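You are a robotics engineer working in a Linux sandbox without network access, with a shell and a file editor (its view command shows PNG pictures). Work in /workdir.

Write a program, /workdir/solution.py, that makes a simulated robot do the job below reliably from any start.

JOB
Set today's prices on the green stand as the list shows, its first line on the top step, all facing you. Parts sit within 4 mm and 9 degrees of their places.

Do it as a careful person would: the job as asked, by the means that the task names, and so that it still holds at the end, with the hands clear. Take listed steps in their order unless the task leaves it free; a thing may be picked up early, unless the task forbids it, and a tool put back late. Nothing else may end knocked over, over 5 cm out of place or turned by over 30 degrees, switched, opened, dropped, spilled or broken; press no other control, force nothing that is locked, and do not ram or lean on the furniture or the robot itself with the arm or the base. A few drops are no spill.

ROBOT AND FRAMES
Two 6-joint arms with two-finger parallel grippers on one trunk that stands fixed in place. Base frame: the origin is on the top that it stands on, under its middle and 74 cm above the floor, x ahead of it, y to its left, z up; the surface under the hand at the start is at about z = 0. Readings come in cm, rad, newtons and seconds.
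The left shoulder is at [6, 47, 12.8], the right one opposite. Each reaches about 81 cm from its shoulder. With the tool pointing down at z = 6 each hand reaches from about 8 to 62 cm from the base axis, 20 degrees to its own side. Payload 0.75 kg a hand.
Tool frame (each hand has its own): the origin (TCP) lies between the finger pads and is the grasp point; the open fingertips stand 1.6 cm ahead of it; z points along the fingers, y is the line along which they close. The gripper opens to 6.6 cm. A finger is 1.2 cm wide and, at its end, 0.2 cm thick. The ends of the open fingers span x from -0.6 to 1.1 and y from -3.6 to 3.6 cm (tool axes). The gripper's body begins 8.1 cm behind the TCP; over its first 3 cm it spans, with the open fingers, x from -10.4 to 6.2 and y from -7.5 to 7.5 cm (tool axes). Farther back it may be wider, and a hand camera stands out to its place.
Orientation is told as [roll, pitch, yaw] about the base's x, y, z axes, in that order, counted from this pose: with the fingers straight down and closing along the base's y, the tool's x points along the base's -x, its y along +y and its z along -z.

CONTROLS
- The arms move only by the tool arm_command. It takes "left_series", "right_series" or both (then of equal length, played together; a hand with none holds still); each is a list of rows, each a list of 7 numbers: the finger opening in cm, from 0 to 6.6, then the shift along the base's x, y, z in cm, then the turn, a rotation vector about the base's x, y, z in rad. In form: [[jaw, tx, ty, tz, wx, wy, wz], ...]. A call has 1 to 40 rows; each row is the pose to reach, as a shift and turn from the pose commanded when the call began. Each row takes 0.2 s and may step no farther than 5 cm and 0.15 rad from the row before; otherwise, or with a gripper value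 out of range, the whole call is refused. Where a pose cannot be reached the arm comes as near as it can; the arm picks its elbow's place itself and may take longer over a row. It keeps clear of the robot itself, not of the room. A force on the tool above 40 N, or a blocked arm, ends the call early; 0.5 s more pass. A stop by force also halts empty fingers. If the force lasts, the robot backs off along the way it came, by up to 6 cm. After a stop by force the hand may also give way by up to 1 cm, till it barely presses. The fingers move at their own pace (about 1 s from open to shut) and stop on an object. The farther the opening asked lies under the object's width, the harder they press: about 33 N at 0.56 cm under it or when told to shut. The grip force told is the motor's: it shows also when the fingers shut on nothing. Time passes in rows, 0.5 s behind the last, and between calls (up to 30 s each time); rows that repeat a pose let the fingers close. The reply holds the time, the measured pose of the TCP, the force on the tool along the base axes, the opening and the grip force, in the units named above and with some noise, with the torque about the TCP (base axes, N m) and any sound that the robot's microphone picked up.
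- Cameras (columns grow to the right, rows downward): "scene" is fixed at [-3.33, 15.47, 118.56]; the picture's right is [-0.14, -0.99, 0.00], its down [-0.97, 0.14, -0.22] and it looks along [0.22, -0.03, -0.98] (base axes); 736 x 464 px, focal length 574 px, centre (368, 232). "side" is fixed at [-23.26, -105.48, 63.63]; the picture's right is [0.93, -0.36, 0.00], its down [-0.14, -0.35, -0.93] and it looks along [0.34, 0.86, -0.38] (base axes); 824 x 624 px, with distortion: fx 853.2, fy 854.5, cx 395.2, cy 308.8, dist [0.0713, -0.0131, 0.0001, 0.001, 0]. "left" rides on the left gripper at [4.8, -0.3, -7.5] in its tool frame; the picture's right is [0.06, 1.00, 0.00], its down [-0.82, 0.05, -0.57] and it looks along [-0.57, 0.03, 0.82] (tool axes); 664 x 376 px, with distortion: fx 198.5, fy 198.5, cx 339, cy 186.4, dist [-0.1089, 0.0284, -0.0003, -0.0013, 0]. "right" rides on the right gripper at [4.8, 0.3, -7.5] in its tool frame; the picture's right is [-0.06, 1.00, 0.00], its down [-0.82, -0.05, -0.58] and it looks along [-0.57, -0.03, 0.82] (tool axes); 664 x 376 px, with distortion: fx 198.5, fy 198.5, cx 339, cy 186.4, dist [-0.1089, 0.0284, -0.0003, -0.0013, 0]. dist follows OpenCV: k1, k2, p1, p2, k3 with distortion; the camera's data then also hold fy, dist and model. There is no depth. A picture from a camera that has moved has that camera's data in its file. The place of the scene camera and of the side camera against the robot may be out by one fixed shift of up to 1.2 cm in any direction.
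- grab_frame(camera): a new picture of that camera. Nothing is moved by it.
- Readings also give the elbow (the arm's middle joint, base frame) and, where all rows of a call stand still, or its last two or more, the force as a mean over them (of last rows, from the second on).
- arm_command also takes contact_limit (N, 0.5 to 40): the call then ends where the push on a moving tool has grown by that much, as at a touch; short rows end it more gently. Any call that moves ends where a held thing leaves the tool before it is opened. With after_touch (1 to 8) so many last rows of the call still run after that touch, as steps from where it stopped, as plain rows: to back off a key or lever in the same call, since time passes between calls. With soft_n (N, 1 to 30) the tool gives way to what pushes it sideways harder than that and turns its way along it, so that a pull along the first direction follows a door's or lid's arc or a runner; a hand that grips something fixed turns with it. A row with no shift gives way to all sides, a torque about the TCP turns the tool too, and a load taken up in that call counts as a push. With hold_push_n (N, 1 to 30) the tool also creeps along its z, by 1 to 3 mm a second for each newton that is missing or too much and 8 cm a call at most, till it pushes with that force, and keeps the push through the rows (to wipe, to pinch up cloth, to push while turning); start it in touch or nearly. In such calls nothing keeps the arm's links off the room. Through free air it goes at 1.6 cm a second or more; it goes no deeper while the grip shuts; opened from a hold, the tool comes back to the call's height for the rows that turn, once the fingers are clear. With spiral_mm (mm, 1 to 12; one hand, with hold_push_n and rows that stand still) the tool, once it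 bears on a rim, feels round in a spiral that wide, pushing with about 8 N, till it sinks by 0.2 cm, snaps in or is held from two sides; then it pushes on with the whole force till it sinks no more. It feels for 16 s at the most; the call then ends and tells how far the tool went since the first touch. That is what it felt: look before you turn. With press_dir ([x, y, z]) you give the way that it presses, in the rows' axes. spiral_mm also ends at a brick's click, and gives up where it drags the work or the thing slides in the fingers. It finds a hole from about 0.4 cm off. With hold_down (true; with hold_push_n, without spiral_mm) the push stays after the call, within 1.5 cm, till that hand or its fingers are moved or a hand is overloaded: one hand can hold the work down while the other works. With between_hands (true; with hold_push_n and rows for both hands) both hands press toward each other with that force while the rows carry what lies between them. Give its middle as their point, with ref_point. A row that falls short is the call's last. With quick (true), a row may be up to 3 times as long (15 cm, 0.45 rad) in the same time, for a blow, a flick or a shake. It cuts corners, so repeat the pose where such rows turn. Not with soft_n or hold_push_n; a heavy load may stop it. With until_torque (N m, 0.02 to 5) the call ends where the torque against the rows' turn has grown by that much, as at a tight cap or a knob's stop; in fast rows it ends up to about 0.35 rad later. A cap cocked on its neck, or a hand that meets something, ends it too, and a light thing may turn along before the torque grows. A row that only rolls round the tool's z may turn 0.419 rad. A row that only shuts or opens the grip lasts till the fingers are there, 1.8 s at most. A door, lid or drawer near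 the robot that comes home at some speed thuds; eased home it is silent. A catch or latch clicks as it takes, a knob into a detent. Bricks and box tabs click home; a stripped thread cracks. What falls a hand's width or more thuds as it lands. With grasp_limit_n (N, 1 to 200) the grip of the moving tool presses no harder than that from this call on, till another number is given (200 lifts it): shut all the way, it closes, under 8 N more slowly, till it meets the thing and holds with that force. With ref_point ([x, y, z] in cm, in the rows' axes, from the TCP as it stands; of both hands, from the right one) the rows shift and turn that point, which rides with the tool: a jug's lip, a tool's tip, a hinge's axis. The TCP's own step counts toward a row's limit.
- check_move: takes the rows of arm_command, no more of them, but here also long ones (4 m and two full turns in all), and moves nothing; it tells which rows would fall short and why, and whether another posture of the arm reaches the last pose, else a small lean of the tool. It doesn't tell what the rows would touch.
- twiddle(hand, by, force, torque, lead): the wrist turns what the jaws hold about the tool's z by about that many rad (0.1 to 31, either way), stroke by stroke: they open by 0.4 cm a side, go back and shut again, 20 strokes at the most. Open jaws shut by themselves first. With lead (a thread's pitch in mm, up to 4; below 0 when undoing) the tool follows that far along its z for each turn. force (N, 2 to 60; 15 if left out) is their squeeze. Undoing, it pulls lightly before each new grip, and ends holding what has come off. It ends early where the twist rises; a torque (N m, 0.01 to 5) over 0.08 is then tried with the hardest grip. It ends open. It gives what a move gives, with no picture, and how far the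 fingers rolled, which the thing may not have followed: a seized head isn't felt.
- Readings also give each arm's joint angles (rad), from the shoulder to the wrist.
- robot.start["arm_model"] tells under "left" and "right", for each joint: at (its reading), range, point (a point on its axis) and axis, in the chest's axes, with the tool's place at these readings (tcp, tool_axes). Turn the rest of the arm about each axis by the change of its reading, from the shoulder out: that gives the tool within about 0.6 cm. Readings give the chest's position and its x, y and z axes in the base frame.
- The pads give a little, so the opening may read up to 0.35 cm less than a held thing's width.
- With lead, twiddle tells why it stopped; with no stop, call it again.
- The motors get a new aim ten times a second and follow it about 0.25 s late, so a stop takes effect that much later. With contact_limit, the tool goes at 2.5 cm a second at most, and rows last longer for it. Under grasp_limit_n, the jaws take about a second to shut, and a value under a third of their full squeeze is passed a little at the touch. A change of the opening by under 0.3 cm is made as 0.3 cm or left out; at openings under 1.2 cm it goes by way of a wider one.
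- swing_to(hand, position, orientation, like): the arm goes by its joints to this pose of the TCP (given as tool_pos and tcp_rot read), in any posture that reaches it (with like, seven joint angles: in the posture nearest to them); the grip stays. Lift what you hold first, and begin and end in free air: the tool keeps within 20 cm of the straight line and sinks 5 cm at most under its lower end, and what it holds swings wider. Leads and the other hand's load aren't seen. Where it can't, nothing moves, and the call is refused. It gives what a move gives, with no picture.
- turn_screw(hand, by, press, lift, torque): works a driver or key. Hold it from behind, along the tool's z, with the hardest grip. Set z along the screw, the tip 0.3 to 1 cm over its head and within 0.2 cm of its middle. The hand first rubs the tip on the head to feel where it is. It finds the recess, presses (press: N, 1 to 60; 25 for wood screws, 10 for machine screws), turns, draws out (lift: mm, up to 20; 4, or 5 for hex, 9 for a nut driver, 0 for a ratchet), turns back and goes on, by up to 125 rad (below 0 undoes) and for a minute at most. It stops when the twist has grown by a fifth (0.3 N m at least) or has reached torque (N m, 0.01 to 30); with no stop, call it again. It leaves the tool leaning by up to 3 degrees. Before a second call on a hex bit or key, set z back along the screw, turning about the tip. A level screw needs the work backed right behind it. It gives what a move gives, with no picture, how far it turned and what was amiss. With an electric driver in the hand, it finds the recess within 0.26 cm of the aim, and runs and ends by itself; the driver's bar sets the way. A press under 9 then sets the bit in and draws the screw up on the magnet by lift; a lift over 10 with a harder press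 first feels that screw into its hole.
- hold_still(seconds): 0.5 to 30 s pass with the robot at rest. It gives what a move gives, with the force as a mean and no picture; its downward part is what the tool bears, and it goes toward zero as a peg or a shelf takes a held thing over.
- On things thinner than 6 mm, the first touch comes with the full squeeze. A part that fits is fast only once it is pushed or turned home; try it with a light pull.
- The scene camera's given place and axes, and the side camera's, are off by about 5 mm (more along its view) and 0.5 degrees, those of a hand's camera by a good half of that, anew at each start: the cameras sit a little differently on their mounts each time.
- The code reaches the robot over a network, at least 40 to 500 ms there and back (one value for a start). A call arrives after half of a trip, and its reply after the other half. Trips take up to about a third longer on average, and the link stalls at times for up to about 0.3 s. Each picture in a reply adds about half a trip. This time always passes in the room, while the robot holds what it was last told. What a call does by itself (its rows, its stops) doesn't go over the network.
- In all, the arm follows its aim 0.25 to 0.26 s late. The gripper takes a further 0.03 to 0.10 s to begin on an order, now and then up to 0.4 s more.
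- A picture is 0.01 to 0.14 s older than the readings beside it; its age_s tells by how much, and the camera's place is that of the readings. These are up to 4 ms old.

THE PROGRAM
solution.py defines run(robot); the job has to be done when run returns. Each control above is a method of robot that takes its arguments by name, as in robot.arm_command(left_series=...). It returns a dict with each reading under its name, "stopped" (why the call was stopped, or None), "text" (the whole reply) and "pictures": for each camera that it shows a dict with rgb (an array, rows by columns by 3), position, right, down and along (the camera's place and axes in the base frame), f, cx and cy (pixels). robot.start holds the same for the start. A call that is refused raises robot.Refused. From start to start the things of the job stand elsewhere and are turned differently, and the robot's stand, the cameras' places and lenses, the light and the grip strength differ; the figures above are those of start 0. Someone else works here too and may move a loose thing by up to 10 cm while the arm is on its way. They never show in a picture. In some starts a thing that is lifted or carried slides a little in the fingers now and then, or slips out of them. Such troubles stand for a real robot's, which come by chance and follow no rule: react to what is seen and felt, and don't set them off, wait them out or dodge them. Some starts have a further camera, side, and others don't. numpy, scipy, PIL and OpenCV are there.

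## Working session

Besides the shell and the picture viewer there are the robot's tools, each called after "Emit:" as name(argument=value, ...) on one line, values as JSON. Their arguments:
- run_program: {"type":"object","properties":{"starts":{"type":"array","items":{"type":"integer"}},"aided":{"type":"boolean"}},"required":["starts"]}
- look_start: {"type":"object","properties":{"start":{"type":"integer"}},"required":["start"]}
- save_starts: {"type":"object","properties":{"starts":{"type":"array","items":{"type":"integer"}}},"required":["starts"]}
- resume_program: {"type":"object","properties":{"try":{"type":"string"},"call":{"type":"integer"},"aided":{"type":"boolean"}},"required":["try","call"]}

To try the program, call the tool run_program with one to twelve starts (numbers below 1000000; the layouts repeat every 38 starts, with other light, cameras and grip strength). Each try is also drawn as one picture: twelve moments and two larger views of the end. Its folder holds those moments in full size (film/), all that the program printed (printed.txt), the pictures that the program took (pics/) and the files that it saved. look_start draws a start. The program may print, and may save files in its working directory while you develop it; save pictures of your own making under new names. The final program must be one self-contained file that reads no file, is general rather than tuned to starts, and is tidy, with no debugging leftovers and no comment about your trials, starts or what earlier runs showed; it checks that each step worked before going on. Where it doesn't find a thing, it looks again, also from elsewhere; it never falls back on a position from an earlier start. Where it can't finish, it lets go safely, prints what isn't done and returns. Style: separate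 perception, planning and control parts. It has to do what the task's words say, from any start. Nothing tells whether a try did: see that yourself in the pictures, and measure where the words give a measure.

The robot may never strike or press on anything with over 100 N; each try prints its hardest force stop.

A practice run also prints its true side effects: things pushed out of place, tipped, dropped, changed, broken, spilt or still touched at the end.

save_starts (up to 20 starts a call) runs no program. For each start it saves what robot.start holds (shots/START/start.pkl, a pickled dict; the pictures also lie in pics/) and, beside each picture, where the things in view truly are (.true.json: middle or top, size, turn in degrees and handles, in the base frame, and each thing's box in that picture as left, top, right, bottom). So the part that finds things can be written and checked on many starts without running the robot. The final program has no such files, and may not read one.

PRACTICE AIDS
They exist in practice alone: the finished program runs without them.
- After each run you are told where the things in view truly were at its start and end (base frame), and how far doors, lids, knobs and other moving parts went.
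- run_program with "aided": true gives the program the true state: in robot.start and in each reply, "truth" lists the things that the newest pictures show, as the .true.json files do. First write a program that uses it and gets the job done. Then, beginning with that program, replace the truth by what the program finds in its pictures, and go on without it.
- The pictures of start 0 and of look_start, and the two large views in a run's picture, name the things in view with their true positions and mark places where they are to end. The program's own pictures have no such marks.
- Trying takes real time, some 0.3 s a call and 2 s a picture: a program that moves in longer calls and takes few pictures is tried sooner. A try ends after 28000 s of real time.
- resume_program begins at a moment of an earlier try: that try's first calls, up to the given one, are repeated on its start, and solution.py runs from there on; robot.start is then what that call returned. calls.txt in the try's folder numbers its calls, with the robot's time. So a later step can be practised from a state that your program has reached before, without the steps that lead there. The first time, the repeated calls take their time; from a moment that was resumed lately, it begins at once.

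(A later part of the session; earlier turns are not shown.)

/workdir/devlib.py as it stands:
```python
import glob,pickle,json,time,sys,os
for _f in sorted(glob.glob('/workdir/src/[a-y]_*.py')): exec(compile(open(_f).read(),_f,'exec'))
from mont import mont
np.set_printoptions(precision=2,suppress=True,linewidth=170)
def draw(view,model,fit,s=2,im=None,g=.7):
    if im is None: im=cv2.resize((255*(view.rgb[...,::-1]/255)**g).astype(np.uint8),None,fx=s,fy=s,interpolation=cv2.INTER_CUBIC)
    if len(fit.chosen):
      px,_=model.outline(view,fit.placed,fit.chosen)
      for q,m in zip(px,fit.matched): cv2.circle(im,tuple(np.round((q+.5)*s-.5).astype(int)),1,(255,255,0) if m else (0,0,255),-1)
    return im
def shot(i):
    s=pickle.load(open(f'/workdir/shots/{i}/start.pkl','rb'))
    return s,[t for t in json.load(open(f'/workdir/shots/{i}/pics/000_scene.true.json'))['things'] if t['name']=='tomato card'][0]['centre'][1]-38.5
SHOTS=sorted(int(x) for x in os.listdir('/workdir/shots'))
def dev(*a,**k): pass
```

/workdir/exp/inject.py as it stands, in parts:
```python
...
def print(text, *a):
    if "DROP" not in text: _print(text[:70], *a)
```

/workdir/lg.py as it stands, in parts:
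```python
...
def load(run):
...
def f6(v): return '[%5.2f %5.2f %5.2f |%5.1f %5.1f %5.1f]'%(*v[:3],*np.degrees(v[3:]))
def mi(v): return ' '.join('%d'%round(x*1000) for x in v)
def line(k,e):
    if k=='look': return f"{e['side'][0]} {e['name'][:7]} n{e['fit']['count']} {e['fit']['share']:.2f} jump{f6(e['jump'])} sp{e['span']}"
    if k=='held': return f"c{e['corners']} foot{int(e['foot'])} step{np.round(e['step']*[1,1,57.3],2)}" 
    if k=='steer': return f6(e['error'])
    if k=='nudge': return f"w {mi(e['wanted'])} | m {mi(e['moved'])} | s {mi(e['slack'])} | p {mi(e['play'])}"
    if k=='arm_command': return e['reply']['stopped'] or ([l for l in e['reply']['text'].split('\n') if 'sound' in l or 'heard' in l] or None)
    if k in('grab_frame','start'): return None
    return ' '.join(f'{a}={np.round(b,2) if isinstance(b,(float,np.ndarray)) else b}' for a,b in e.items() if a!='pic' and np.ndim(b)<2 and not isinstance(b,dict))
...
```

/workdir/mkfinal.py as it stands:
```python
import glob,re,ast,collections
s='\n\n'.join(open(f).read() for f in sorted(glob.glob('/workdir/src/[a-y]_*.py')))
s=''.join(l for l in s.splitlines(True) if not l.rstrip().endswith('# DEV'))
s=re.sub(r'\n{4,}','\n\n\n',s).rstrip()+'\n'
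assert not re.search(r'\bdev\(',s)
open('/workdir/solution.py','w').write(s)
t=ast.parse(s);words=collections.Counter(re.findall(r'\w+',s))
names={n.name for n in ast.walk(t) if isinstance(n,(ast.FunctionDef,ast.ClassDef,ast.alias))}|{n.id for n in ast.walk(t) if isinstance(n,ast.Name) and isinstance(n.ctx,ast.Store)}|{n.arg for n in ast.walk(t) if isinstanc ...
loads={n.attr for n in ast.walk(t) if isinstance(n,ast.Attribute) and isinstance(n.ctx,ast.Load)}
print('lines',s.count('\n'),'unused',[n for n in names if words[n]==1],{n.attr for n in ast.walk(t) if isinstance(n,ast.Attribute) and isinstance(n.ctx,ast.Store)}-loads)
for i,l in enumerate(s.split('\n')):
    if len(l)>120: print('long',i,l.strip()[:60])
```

```bash
cd /workdir && python - <<'EOF'
from lg import *
L=load('018_start183')
for i,(k,e) in list(enumerate(L))[163:439]:
    if k=='steer': st=e['error']
    if k=='held': h=e
    if k=='look': lk=e
    if k=='nudge': nd=e
    if k=='force': print(i,f6(st),'aim %.2f'%e['aim'],line('held',h),'n%d'%lk['fit']['count'],'w',mi(nd['wanted'][:3]),'m',mi(nd['moved'][:3]),'s',mi(nd['slack'][:3]))
EOF
```

```text
200 [ 0.26 -0.22 -2.67 | -1.1   0.8   0.2] aim inf c3 foot1 step[-0.06  0.01  0.04] n228 w 0 0 242 m 2 11 239 s 0 0 12
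207 [ 0.14 -0.12 -1.97 | -0.1  -0.5   0.0] aim 0.48 c3 foot1 step[-0.05  0.    0.06] n211 w -12 0 25 m -14 0 27 s -7 0 0
214 [-0.20 -0.03 -1.86 |  0.3  -0.0   0.1] aim 0.20 c3 foot1 step[-0.04  0.01  0.09] n226 w 0 4 0 m -4 0 5 s 0 0 0
221 [-0.22 -0.04 -1.85 |  0.2   0.0   0.1] aim 0.20 c3 foot1 step[-0.03  0.    0.11] n228 w 3 1 0 m 0 0 0 s 1 0 0
228 [ 0.01  0.14 -1.90 |  0.6  -0.1  -0.3] aim 0.20 c3 foot1 step[-0.05  0.01  0.06] n222 w 4 1 0 m 5 0 0 s 0 0 0
235 [ 0.04 -0.04 -1.84 |  0.1  -0.1  -0.2] aim 0.20 c3 foot1 step[-0.04  0.01  0.09] n214 w 0 1 0 m 0 0 0 s 0 0 0
242 [-0.06  0.09 -1.73 |  0.5   0.3   0.3] aim -0.31 c3 foot1 step[-0.02  0.01  0.2 ] n214 w 0 10 0 m 0 0 7 s 0 0 0
249 [-0.13  0.14 -1.44 |  0.4   0.4   0.3] aim -0.57 c2 foot0 step[-0.03  0.02  0.15] n216 w 1 13 -1 m 0 7 -2 s 0 -8 0
256 [ 0.10 -0.04 -1.36 | -0.1  -0.2   0.2] aim -0.01 c2 foot0 step[-0.04  0.01  0.13] n203 w 0 0 -7 m 0 0 0 s 0 -6 0
263 [ 0.00  0.22 -1.38 |  0.6   0.1   0.2] aim -1.09 c2 foot0 step[-0.04  0.01  0.09] n203 w 0 15 0 m 0 0 2 s 0 0 5
270 [-0.07 -0.01 -1.72 | -0.2   0.2   0.2] aim inf c3 foot1 step[-0.03  0.01  0.11] n216 w 0 0 -30 m 0 1 -18 s 0 -15 2
277 [ 0.09  0.28 -1.65 |  0.4  -0.2   0.1] aim -0.43 c3 foot1 step[-0.05  0.01  0.05] n209 w 0 10 0 m 2 2 0 s 0 0 12
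284 [-0.11  0.04 -1.58 | -0.3   0.4   0.0] aim 0.20 c2 foot0 step[-0.06  0.01  0.04] n214 w 0 0 -8 m 0 0 0 s 0 -7 0
291 [ 0.12  0.02 -1.41 | -0.3  -0.3  -0.1] aim -0.72 c2 foot0 step[-0.05  0.01  0.04] n198 w 0 14 -3 m 0 4 0 s 0 0 0
298 [-0.04  0.02 -1.70 | -0.6   0.1  -0.1] aim -0.04 c3 foot1 step[-0.04  0.01  0.1 ] n218 w 0 0 -6 m 0 0 -10 s 0 -10 2
305 [-0.05  0.45 -1.60 |  0.2   0.1   0.1] aim -0.75 c2 foot0 step[-0.04  0.01  0.07] n204 w 0 15 0 m 0 7 -5 s 0 0 0
312 [-0.02  0.60 -2.02 | -0.1  -0.0   0.2] aim inf c3 foot1 step[-0.05  0.01  0.04] n222 w 0 0 -21 m 0 -2 -16 s 0 -8 -8
319 [-0.08  0.09 -2.00 | -1.4   0.1   0.2] aim 0.20 c3 foot1 step[-0.03  0.01  0.15] n221 w 0 1 0 m 0 2 -4 s 0 -2 4
326 [ 0.07  0.06 -2.02 | -1.5  -0.3   0.1] aim -0.15 c3 foot1 step[-0.02  0.01  0.21] n220 w 0 9 0 m 0 0 0 s 0 0 0
333 [ 0.04  0.05 -1.42 | -1.1   0.0   0.2] aim -0.28 c1 foot0 step[-0.02  0.    0.24] n203 w 0 0 25 m 0 -2 25 s 0 -7 18
340 [ 0.03  0.25 -1.32 |  0.1   0.3   0.2] aim -0.88 c1 foot0 step[-0.   -0.02  0.19] n199 w 0 0 25 m 2 -11 24 s 0 -2 0
347 [-0.02  0.13 -1.50 | -0.3   0.3  -0.4] aim -0.13 c1 foot0 step[ 0.   -0.02  0.15] n205 w 0 0 -8 m 0 0 -8 s 0 -11 -22
354 [-0.05  0.16 -1.43 | -0.4   0.4  -0.0] aim -0.95 c1 foot0 step[ 0.   -0.04  0.1 ] n204 w 0 15 -1 m 0 6 -7 s 0 0 0
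361 [-0.05 -0.25 -2.05 | -0.8   0.3   0.0] aim inf c2 foot1 step[ 0.05 -0.05  0.22] n221 w 0 0 -28 m 0 -2 -21 s 0 -9 -6
368 [ 0.15  0.07 -2.19 | -0.5  -0.4  -0.4] aim 0.20 c2 foot1 step[ 0.08 -0.04  0.27] n221 w 0 11 -11 m 0 7 -16 s 0 -2 5
375 [-0.07  0.02 -2.02 | -0.8   0.2  -0.1] aim 0.27 c2 foot1 step[ 0.09 -0.04  0.31] n221 w 0 6 -1 m 0 5 -4 s 0 0 -1
382 [-0.09  0.21 -1.72 | -0.7   0.3   0.2] aim -0.13 c2 foot1 step[ 0.11 -0.03  0.33] n210 w 0 10 0 m 0 9 -5 s 0 0 0
389 [ 0.01 -0.01 -1.68 | -1.2  -0.1  -0.3] aim 0.20 c2 foot1 step[ 0.12 -0.03  0.38] n210 w 0 0 -4 m 0 0 0 s 0 0 -6
396 [ 0.03 -0.08 -1.48 | -1.5  -0.2  -0.1] aim -0.47 c1 foot0 step[ 0.12 -0.01  0.33] n201 w 0 12 -4 m 0 5 -2 s 0 0 0
403 [-0.05  0.19 -1.42 | -1.0   0.1   0.3] aim -0.82 c1 foot0 step[ 0.11 -0.01  0.27] n197 w 0 13 0 m 0 3 -3 s 0 -6 2
410 [ 0.05 -0.17 -1.38 | -1.8  -0.1   0.4] aim -0.03 c1 foot0 step[ 0.11 -0.    0.2 ] n197 w 0 0 -6 m 0 0 0 s 0 -10 -1
417 [ 0.03 -0.11 -1.56 | -1.9  -0.1   0.4] aim -0.07 c2 foot1 step[ 0.16 -0.01  0.31] n201 w 0 1 -6 m 0 2 -12 s 0 0 4
424 [ 0.01 -0.07 -0.48 | -1.2   0.0   0.2] aim -0.89 c1 foot0 step[0.15 0.   0.24] n172 w 0 0 32 m -2 2 38 s 0 0 14
431 [ 0.01 -0.02 -0.10 | -0.1   0.2   0.2] aim -2.00 c1 foot0 step[0.15 0.01 0.16] n154 w 0 0 33 m 0 -12 40 s 0 0 6
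```

```bash
cd /workdir && python - <<'EOF'
from lg import *
n=0;out=[]
for d in sorted(sum((glob.glob('runs/%s*'%a) for a in ('009','010','011','012','015','016','017','018')),[])):
    t=open(d+'/printed.txt').read();n+=1
    if 'held thing left' in t or 'has left' in t: out.append(d[5:])
print(n,out)
EOF
sed -n '/^def find_fallen/,$p;/^class Search/,/^def find_fallen/p' exp/d_stray_general.py | head -80; python - <<'EOF'
import pickle
s=pickle.load(open('/workdir/shots/0/start.pkl','rb'));m=s['arm_model']['left'];print({k:m[k] for k in m})
EOF
```

```text
79 ['012_start18', '012_start61', '016_start112', '018_start183']
def find_fallen(views, fixtures, piece, spot):
    """The pose of a piece that fell near a spot, taken as the least turned of those that look alike, and its score."""
    size, dice = piece.high - piece.low, np.random.default_rng(0)
    evidence = [Evidence(view, fixtures, piece) for view in views]

    def score(centres, axes, count):
        matched, shown, alike = np.mean([each.weigh(size, centres, axes, count) for each in evidence], 0)
        unsupported = np.clip(np.abs(hover(fixtures, size, centres, axes) + 0.1) - 0.25, 0, 1.5)
        away = np.linalg.norm((centres - spot)[:, :2], axis=1)
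        return matched / np.maximum(shown, 0.6) + 0.3 * alike - 0.1 * unsupported - 0.005 * away

    for each in evidence:
        each.blur(4.0)
    kept = []
    for centres, axes in resting_guesses(fixtures, size, spot, dice):
        best = np.argsort(-score(centres, axes, 3))[:10 + len(centres) // 500]
        kept.append((centres[best], axes[best]))
    centres, axes = map(np.concatenate, zip(*kept))
    for width, keep in ((3.5, 60), (2.2, 20), (1.4, 6), (0.9, 1)):
        for each in evidence:
            each.blur(width)
        for stride in np.geomspace(0.09, 0.025, 8) * width:
            steps = dice.normal(0, stride, (len(centres), 2400 // len(centres), 6))
            steps[:, 0] = 0
            centres = (centres[:, None] + steps[..., :3]).reshape(-1, 3)
            axes = turn(steps[..., 3:].reshape(-1, 3) / 3) @ np.repeat(axes, steps.shape[1], 0)
            scores = score(centres, axes, 6).reshape(steps.shape[:2])
            best = scores.argmax(1) + steps.shape[1] * np.arange(len(scores))
            centres, axes = centres[best], axes[best]
        best = np.argsort(-scores.max(1))[:keep]
        centres, axes = centres[best], axes[best]
    alike = [axes[0] * flip for flip in ([1, 1, 1], [1, -1, -1], [-1, 1, -1], [-1, -1, 1])]
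    return pose(centres[0], max(alike, key=np.trace)) @ pose(-MIDDLE), scores.max()
{'at': [0.85905, 0.04084, 0.0, 1.26275, 0.00052, 1.8497, 0.85853], 'range': [[-3.05433, 3.05433], [-1.81514, 1.22173], [0.0, 0.0], [0.03491, 3.10669], [-3.05433, 3.05433], [-1.8326, 2.19911], [-3.05433, 3.05433]], 'point': [[6.0, 47.0, -4.8], [6.0, 47.0, 0.0], [6.0, 47.0, 0.0], [10.68, 41.57, 29.74], [23.28, 26.96, 35.02], [29.58, 19.66, 37.66], [29.5, 19.74, 27.18]], 'axis': [[0.0, 0.0, -1.0], [0.7573, 0.6531, 0.0], [0.0, 0.0, 0.0], [0.7573, 0.6531, 0.0], [-0.6299, 0.7304, -0.2641], [0.7574, 0.653, -0.0005], [0.0079, -0.0085, 0.9999]], 'slides': [False, False, False, False, False, False, False], 'tcp': [29.43, 19.83, 17.69], 'tool_axes': [[-1.0, -0.0001, 0.0071], [-0.0001, 1.0, 0.0085], [-0.0071, 0.0085, -0.9999]]}
```

```bash
cd /workdir && ls && wc -l solution.py src/*.py && ls exp && cat exp/inject.py && cat mkdev.sh
```

```text
both.sh
cnt.py
crop.py
dev0.py
devlib.py
ed.py
exp
explib.py
fnd.py
jumps.py
lg.py
marg.py
mkdev.sh
mkdrops.py
mkfinal.py
mkheld.py
mklist.py
mont.py
mv.py
o1.txt
o2.txt
pics
refit.py
rep.py
runs
shots
show.py
sl.py
sl2.py
slipout.py
solution.py
src
src_bak1
src_bak2
src_bak3
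start0
strip.py
t1.py
t10.py
t11.py
t12.py
t13.py
t14.py
t15.py
t16.py
t17.py
t18.py
t19.py
t2.py
t20.py
t21.py
t22.py
t23.py
t24.py
t25.py
t25m.py
t26.py
t27.py
t28.py
t29.py
t3.py
t30.py
t31.py
t32.py
t33.py
t34.py
t35.py
t36.py
t37.py
t38.py
t39.py
t4.py
t40.py
t41.py
t42.py
t5.py
t6.py
t7.py
t8.py
t9.py
v
  1601 solution.py
    62 src/a_geom.py
   115 src/b_parts.py
   243 src/c_fit.py
    84 src/d_find.py
   113 src/d_piece.py
   149 src/d_stray.py
   186 src/e_read.py
    83 src/f_plan.py
   195 src/g_arm.py
   225 src/h_hand.py
   164 src/i_job.py
    23 src/z_dev.py
  3243 total
allviews.py
d_stray_general.py
drop.py
inject.py

_place = Hand.place
def _dropping(hand, slot, fixtures):
    if not hasattr(Hand, "rng"): Hand.rng = np.random.default_rng(int(abs(hand.robot.start["left_tool_pos"][0]) * 1000 + abs(hand.robot.start["right_tool_pos"][1]) * 100)); Hand.dropped = []
    if hand.piece not in Hand.dropped and Hand.rng.random() < 0.55:
        Hand.dropped.append(hand.piece)
        here = hand.arm.commanded(); top = Hand.rng.uniform(0, 3); side_ = Hand.rng.normal(0, 0.3)
        rows = [[0.0, 0, side_, top, 0, 0, 0]] + [[1.3, 0, side_, top + z, 0, 0, 0] for z in (0.5, 1, 2, 4, 6, 7)] + [[0.0, 0, side_, top + 7, 0, 0, 0]] * 2
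        hand.arm.note(hand.robot.arm_command(**{hand.side + "_series": rows}))
        hand.arm.friction.travelled([hand.arm.joints - hand.arm.chain.solve(here, hand.arm.joints)])
        raise Trouble("DROP")
    _place(hand, slot, fixtures)
Hand.place = _dropping
_print = print
def print(text, *a):
    if "DROP" not in text: _print(text[:70], *a)
cat src/[a-z]_*.py > solution.py
```

```bash
cd /workdir && cat src/i_job.py
```

```text
# =============================================================================
# The job
# =============================================================================

RACK_VIEWS = ((-7, -5.5, 19), (-7, -3, 19), (-7.5, -8, 16), (-5, -5, 23), (-1, -5, 17), (4, 3, 22))
LIST_VIEWS = ((19, 33, 0.7, 0.0), (21, 35, 0.52, 0.0), (23, 38, 0.58, 0.0), (21, 30, 0.82, 0.0), (21, 30, 0.4, 0.0),
              (23, 36, 0.55, 0.45), (23, 28, 0.55, -0.4))
EXTRA_LEANS = (0.0, 0.0, 0.07, -0.05, 0.03)


class Job:
    """What is known about the table, and the steps of the job."""

    def __init__(self, robot):
        self.robot = robot
        self.hands = {side: Hand(robot, side) for side in OUTWARD}
        self.stand, self.racks = make_stand(), {side: make_rack(side) for side in OUTWARD}
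        self.fixtures = [self.stand, *self.racks.values()]
        self.lines, self.done = None, []

    def fixed_views(self):
        """New pictures from the cameras that stand still, each taken when it is asked for."""
        for camera in ("scene", "side"):
            if camera in self.robot.start["pictures"]:
                yield View(self.robot.grab_frame(camera=camera)["pictures"][camera])

    def use(self, side):
        """A hand, with the other one out of its way."""
        for other, hand in self.hands.items():
            if other != side:
                hand.park()
        return self.hands[side]

    def find_fixtures(self):
        """Find the stand and the racks with the fixed cameras, the hands out of their view."""
        missing = list(self.fixtures)
        for shift in ([0, 0, 0], [-6, 6, 4]):
            for side, hand in self.hands.items():
                hand.arm.travel([pose(np.multiply(shift, [1, OUTWARD[side], 1])) @ rest_pose(side)], 4.5)
            for view in self.fixed_views():
                for fixture in list(missing):
                    found, share = find_fixture(view, fixture)
                    dev("fixture", name=fixture.name, share=share, at=None if found is None else found[:3, 3])  # DEV
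                    if share > 0.55:
                        fixture.pose = found
                        missing.remove(fixture)
                if not missing:
                    return
        raise Trouble(f"the {missing[0].name} is not to be seen")

    def survey_rack(self, side, thorough):
        """Read the tiles and the cards in a rack, from as many places as that takes or, if thorough, from all."""
        rack = self.racks[side]
        front = rack.slots[0].mouth[0]
        for x, y, z in ((-front, 1.5, 26), *RACK_VIEWS):
            if not thorough and all(slot.piece.legibility > WELL_READ for slot in rack.slots if slot.piece):
                return
            with attempt():
                hand = self.use(side)
                hand.arm.jaw = AJAR
                hand.travel([rack.pose @ pose([front + x, y * OUTWARD[side], z], working_axes(side))], 4.5)
                _, view = hand.look(rack)
                for slot in rack.slots:
                    read_slot(view, slot)
                dev("rack", seen=str([None if s.piece is None else (s.piece.digit, round(float(s.piece.legibility), 2)) if s.width == 4 else round(hue(s.piece.colour)) for s in rack.slots]))  # DEV

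    def list_views(self):
        """Pictures that may show the list: the fixed cameras' first, then the hands'."""
        yield from self.fixed_views()
        for side, (x, y, pitch, yaw) in itertools.product(OUTWARD, LIST_VIEWS):
            axes = turn([0, 0, yaw * OUTWARD[side]]) @ turn([0, -pitch, 0]) @ DOWN
            with attempt():
                hand = self.use(side)
                hand.arm.jaw = WIDE_OPEN
                hand.travel([pose([x, y * OUTWARD[side], 38], axes)], 4.5)
            yield self.hands[side].picture()

    def survey(self):
        """Read the racks and the list, and again from elsewhere while a piece that the list asks for is not found."""
        for thorough in (False, True):
            for side in ("right", "left"):
                self.survey_rack(side, thorough)
            for self.lines in read_lists(self.list_views()):
                if len(self.plan()) == len(self.stand.slots):
                    return
        if self.lines is None:
            raise Trouble("the price list cannot be read")

    def plan(self):
        chains = {side: hand.arm.chain for side, hand in self.hands.items()}
        return plan_moves(self.lines, self.stand, self.racks, chains)

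    def move(self, side, source, target):
        """Bring a piece into its slot of the stand. After a failed try, look anew where it and the fixtures are."""
        hand, piece = self.use(side), source.piece
        lean = choose_lean(hand.arm.chain, side, piece, target)
        for extra_lean in EXTRA_LEANS:
            dev("move", side=side, src=(source.row, source.column), dst=(target.row, target.column), lean=np.degrees(lean + extra_lean), seat=target.seat(), stand=self.stand.pose)  # DEV
            with attempt():
                hand.pick(source, lean + extra_lean, self.fixtures)
                hand.place(target, self.fixtures)
            if not target.is_seated():
                source = self.recover(hand, piece, source)
            if target.is_seated():
                self.done.append(target)
                return
            with attempt():
                hand.park()
                self.find_fixtures()

    def recover(self, hand, piece, source):
        """Free the hand, putting what it still holds back into its rack. Gives the slot that the piece is at."""
        for slot in sorted(reversed(self.racks[hand.side].slots), key=lambda slot: slot is not source):
            if hand.piece and hand.holds() and slot.piece is None and slot.width == piece.width:
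                with attempt():
                    hand.place(slot, self.fixtures)
                    return slot
        spot = hand.tool()[:3, 3]
        with attempt():
            hand.let_go()
        return source if source.piece is piece else self.find_piece(hand, piece, [spot, source.seat()[:3, 3]])

    def find_piece(self, hand, piece, spots):
        """Search round these spots for a piece that has fallen or sits askew, and note it at the nearest slot."""
        for spot in (*spots, np.mean(spots, 0) + [-2, 0, 0]):
            near = empty_slots(self.fixtures, spot)[0]
            lean = max(choose_lean(hand.arm.chain, hand.side, piece, near) - 0.25, 0)
            views = hand.look_round(np.r_[spot[:2], near.floor[2]] + MIDDLE, lean, near.fixture, self.fixtures)
            found = find_standing(views, self.fixtures, piece, spot) if len(views) > 1 else None
            if found is not None:
                slot = empty_slots(self.fixtures, found[:3, 3])[0]
                slot.note(piece, offset=inverse(slot.seat()) @ found)
                return slot
        raise Trouble("the lost piece is not seen standing where the fingers could take it")

    def do(self):
        self.find_fixtures()
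        for hand in self.hands.values():
            hand.calibrate()
        self.survey()
        for move in self.plan():
            with attempt():
                self.move(*move)

    def finish(self):
        """Take the hands away and tell what is left undone."""
        for hand in self.hands.values():
            with attempt():
                hand.park()
        next(self.fixed_views())  # DEV
        undone = [slot for slot in self.stand.slots if slot not in self.done]
        for slot in undone:
            print(f"Not done: {slot} " + ("has a piece that was not seen to sit right." if slot.piece else "is empty."))
        if not undone:
            print("The prices are set.")


def run(robot):
    job = Job(robot)
    with attempt():
        job.do()
    job.finish()
```

```bash
cd /workdir && python mkfinal.py && grep -n -i -E "truth|dev\(|pickle|open\(|DEV" solution.py | head; wc -l solution.py; cp solution.py final_v1.py
```

```text
lines 1601 unused ['__str__', 'numpy', 'run'] set()
1601 solution.py
```

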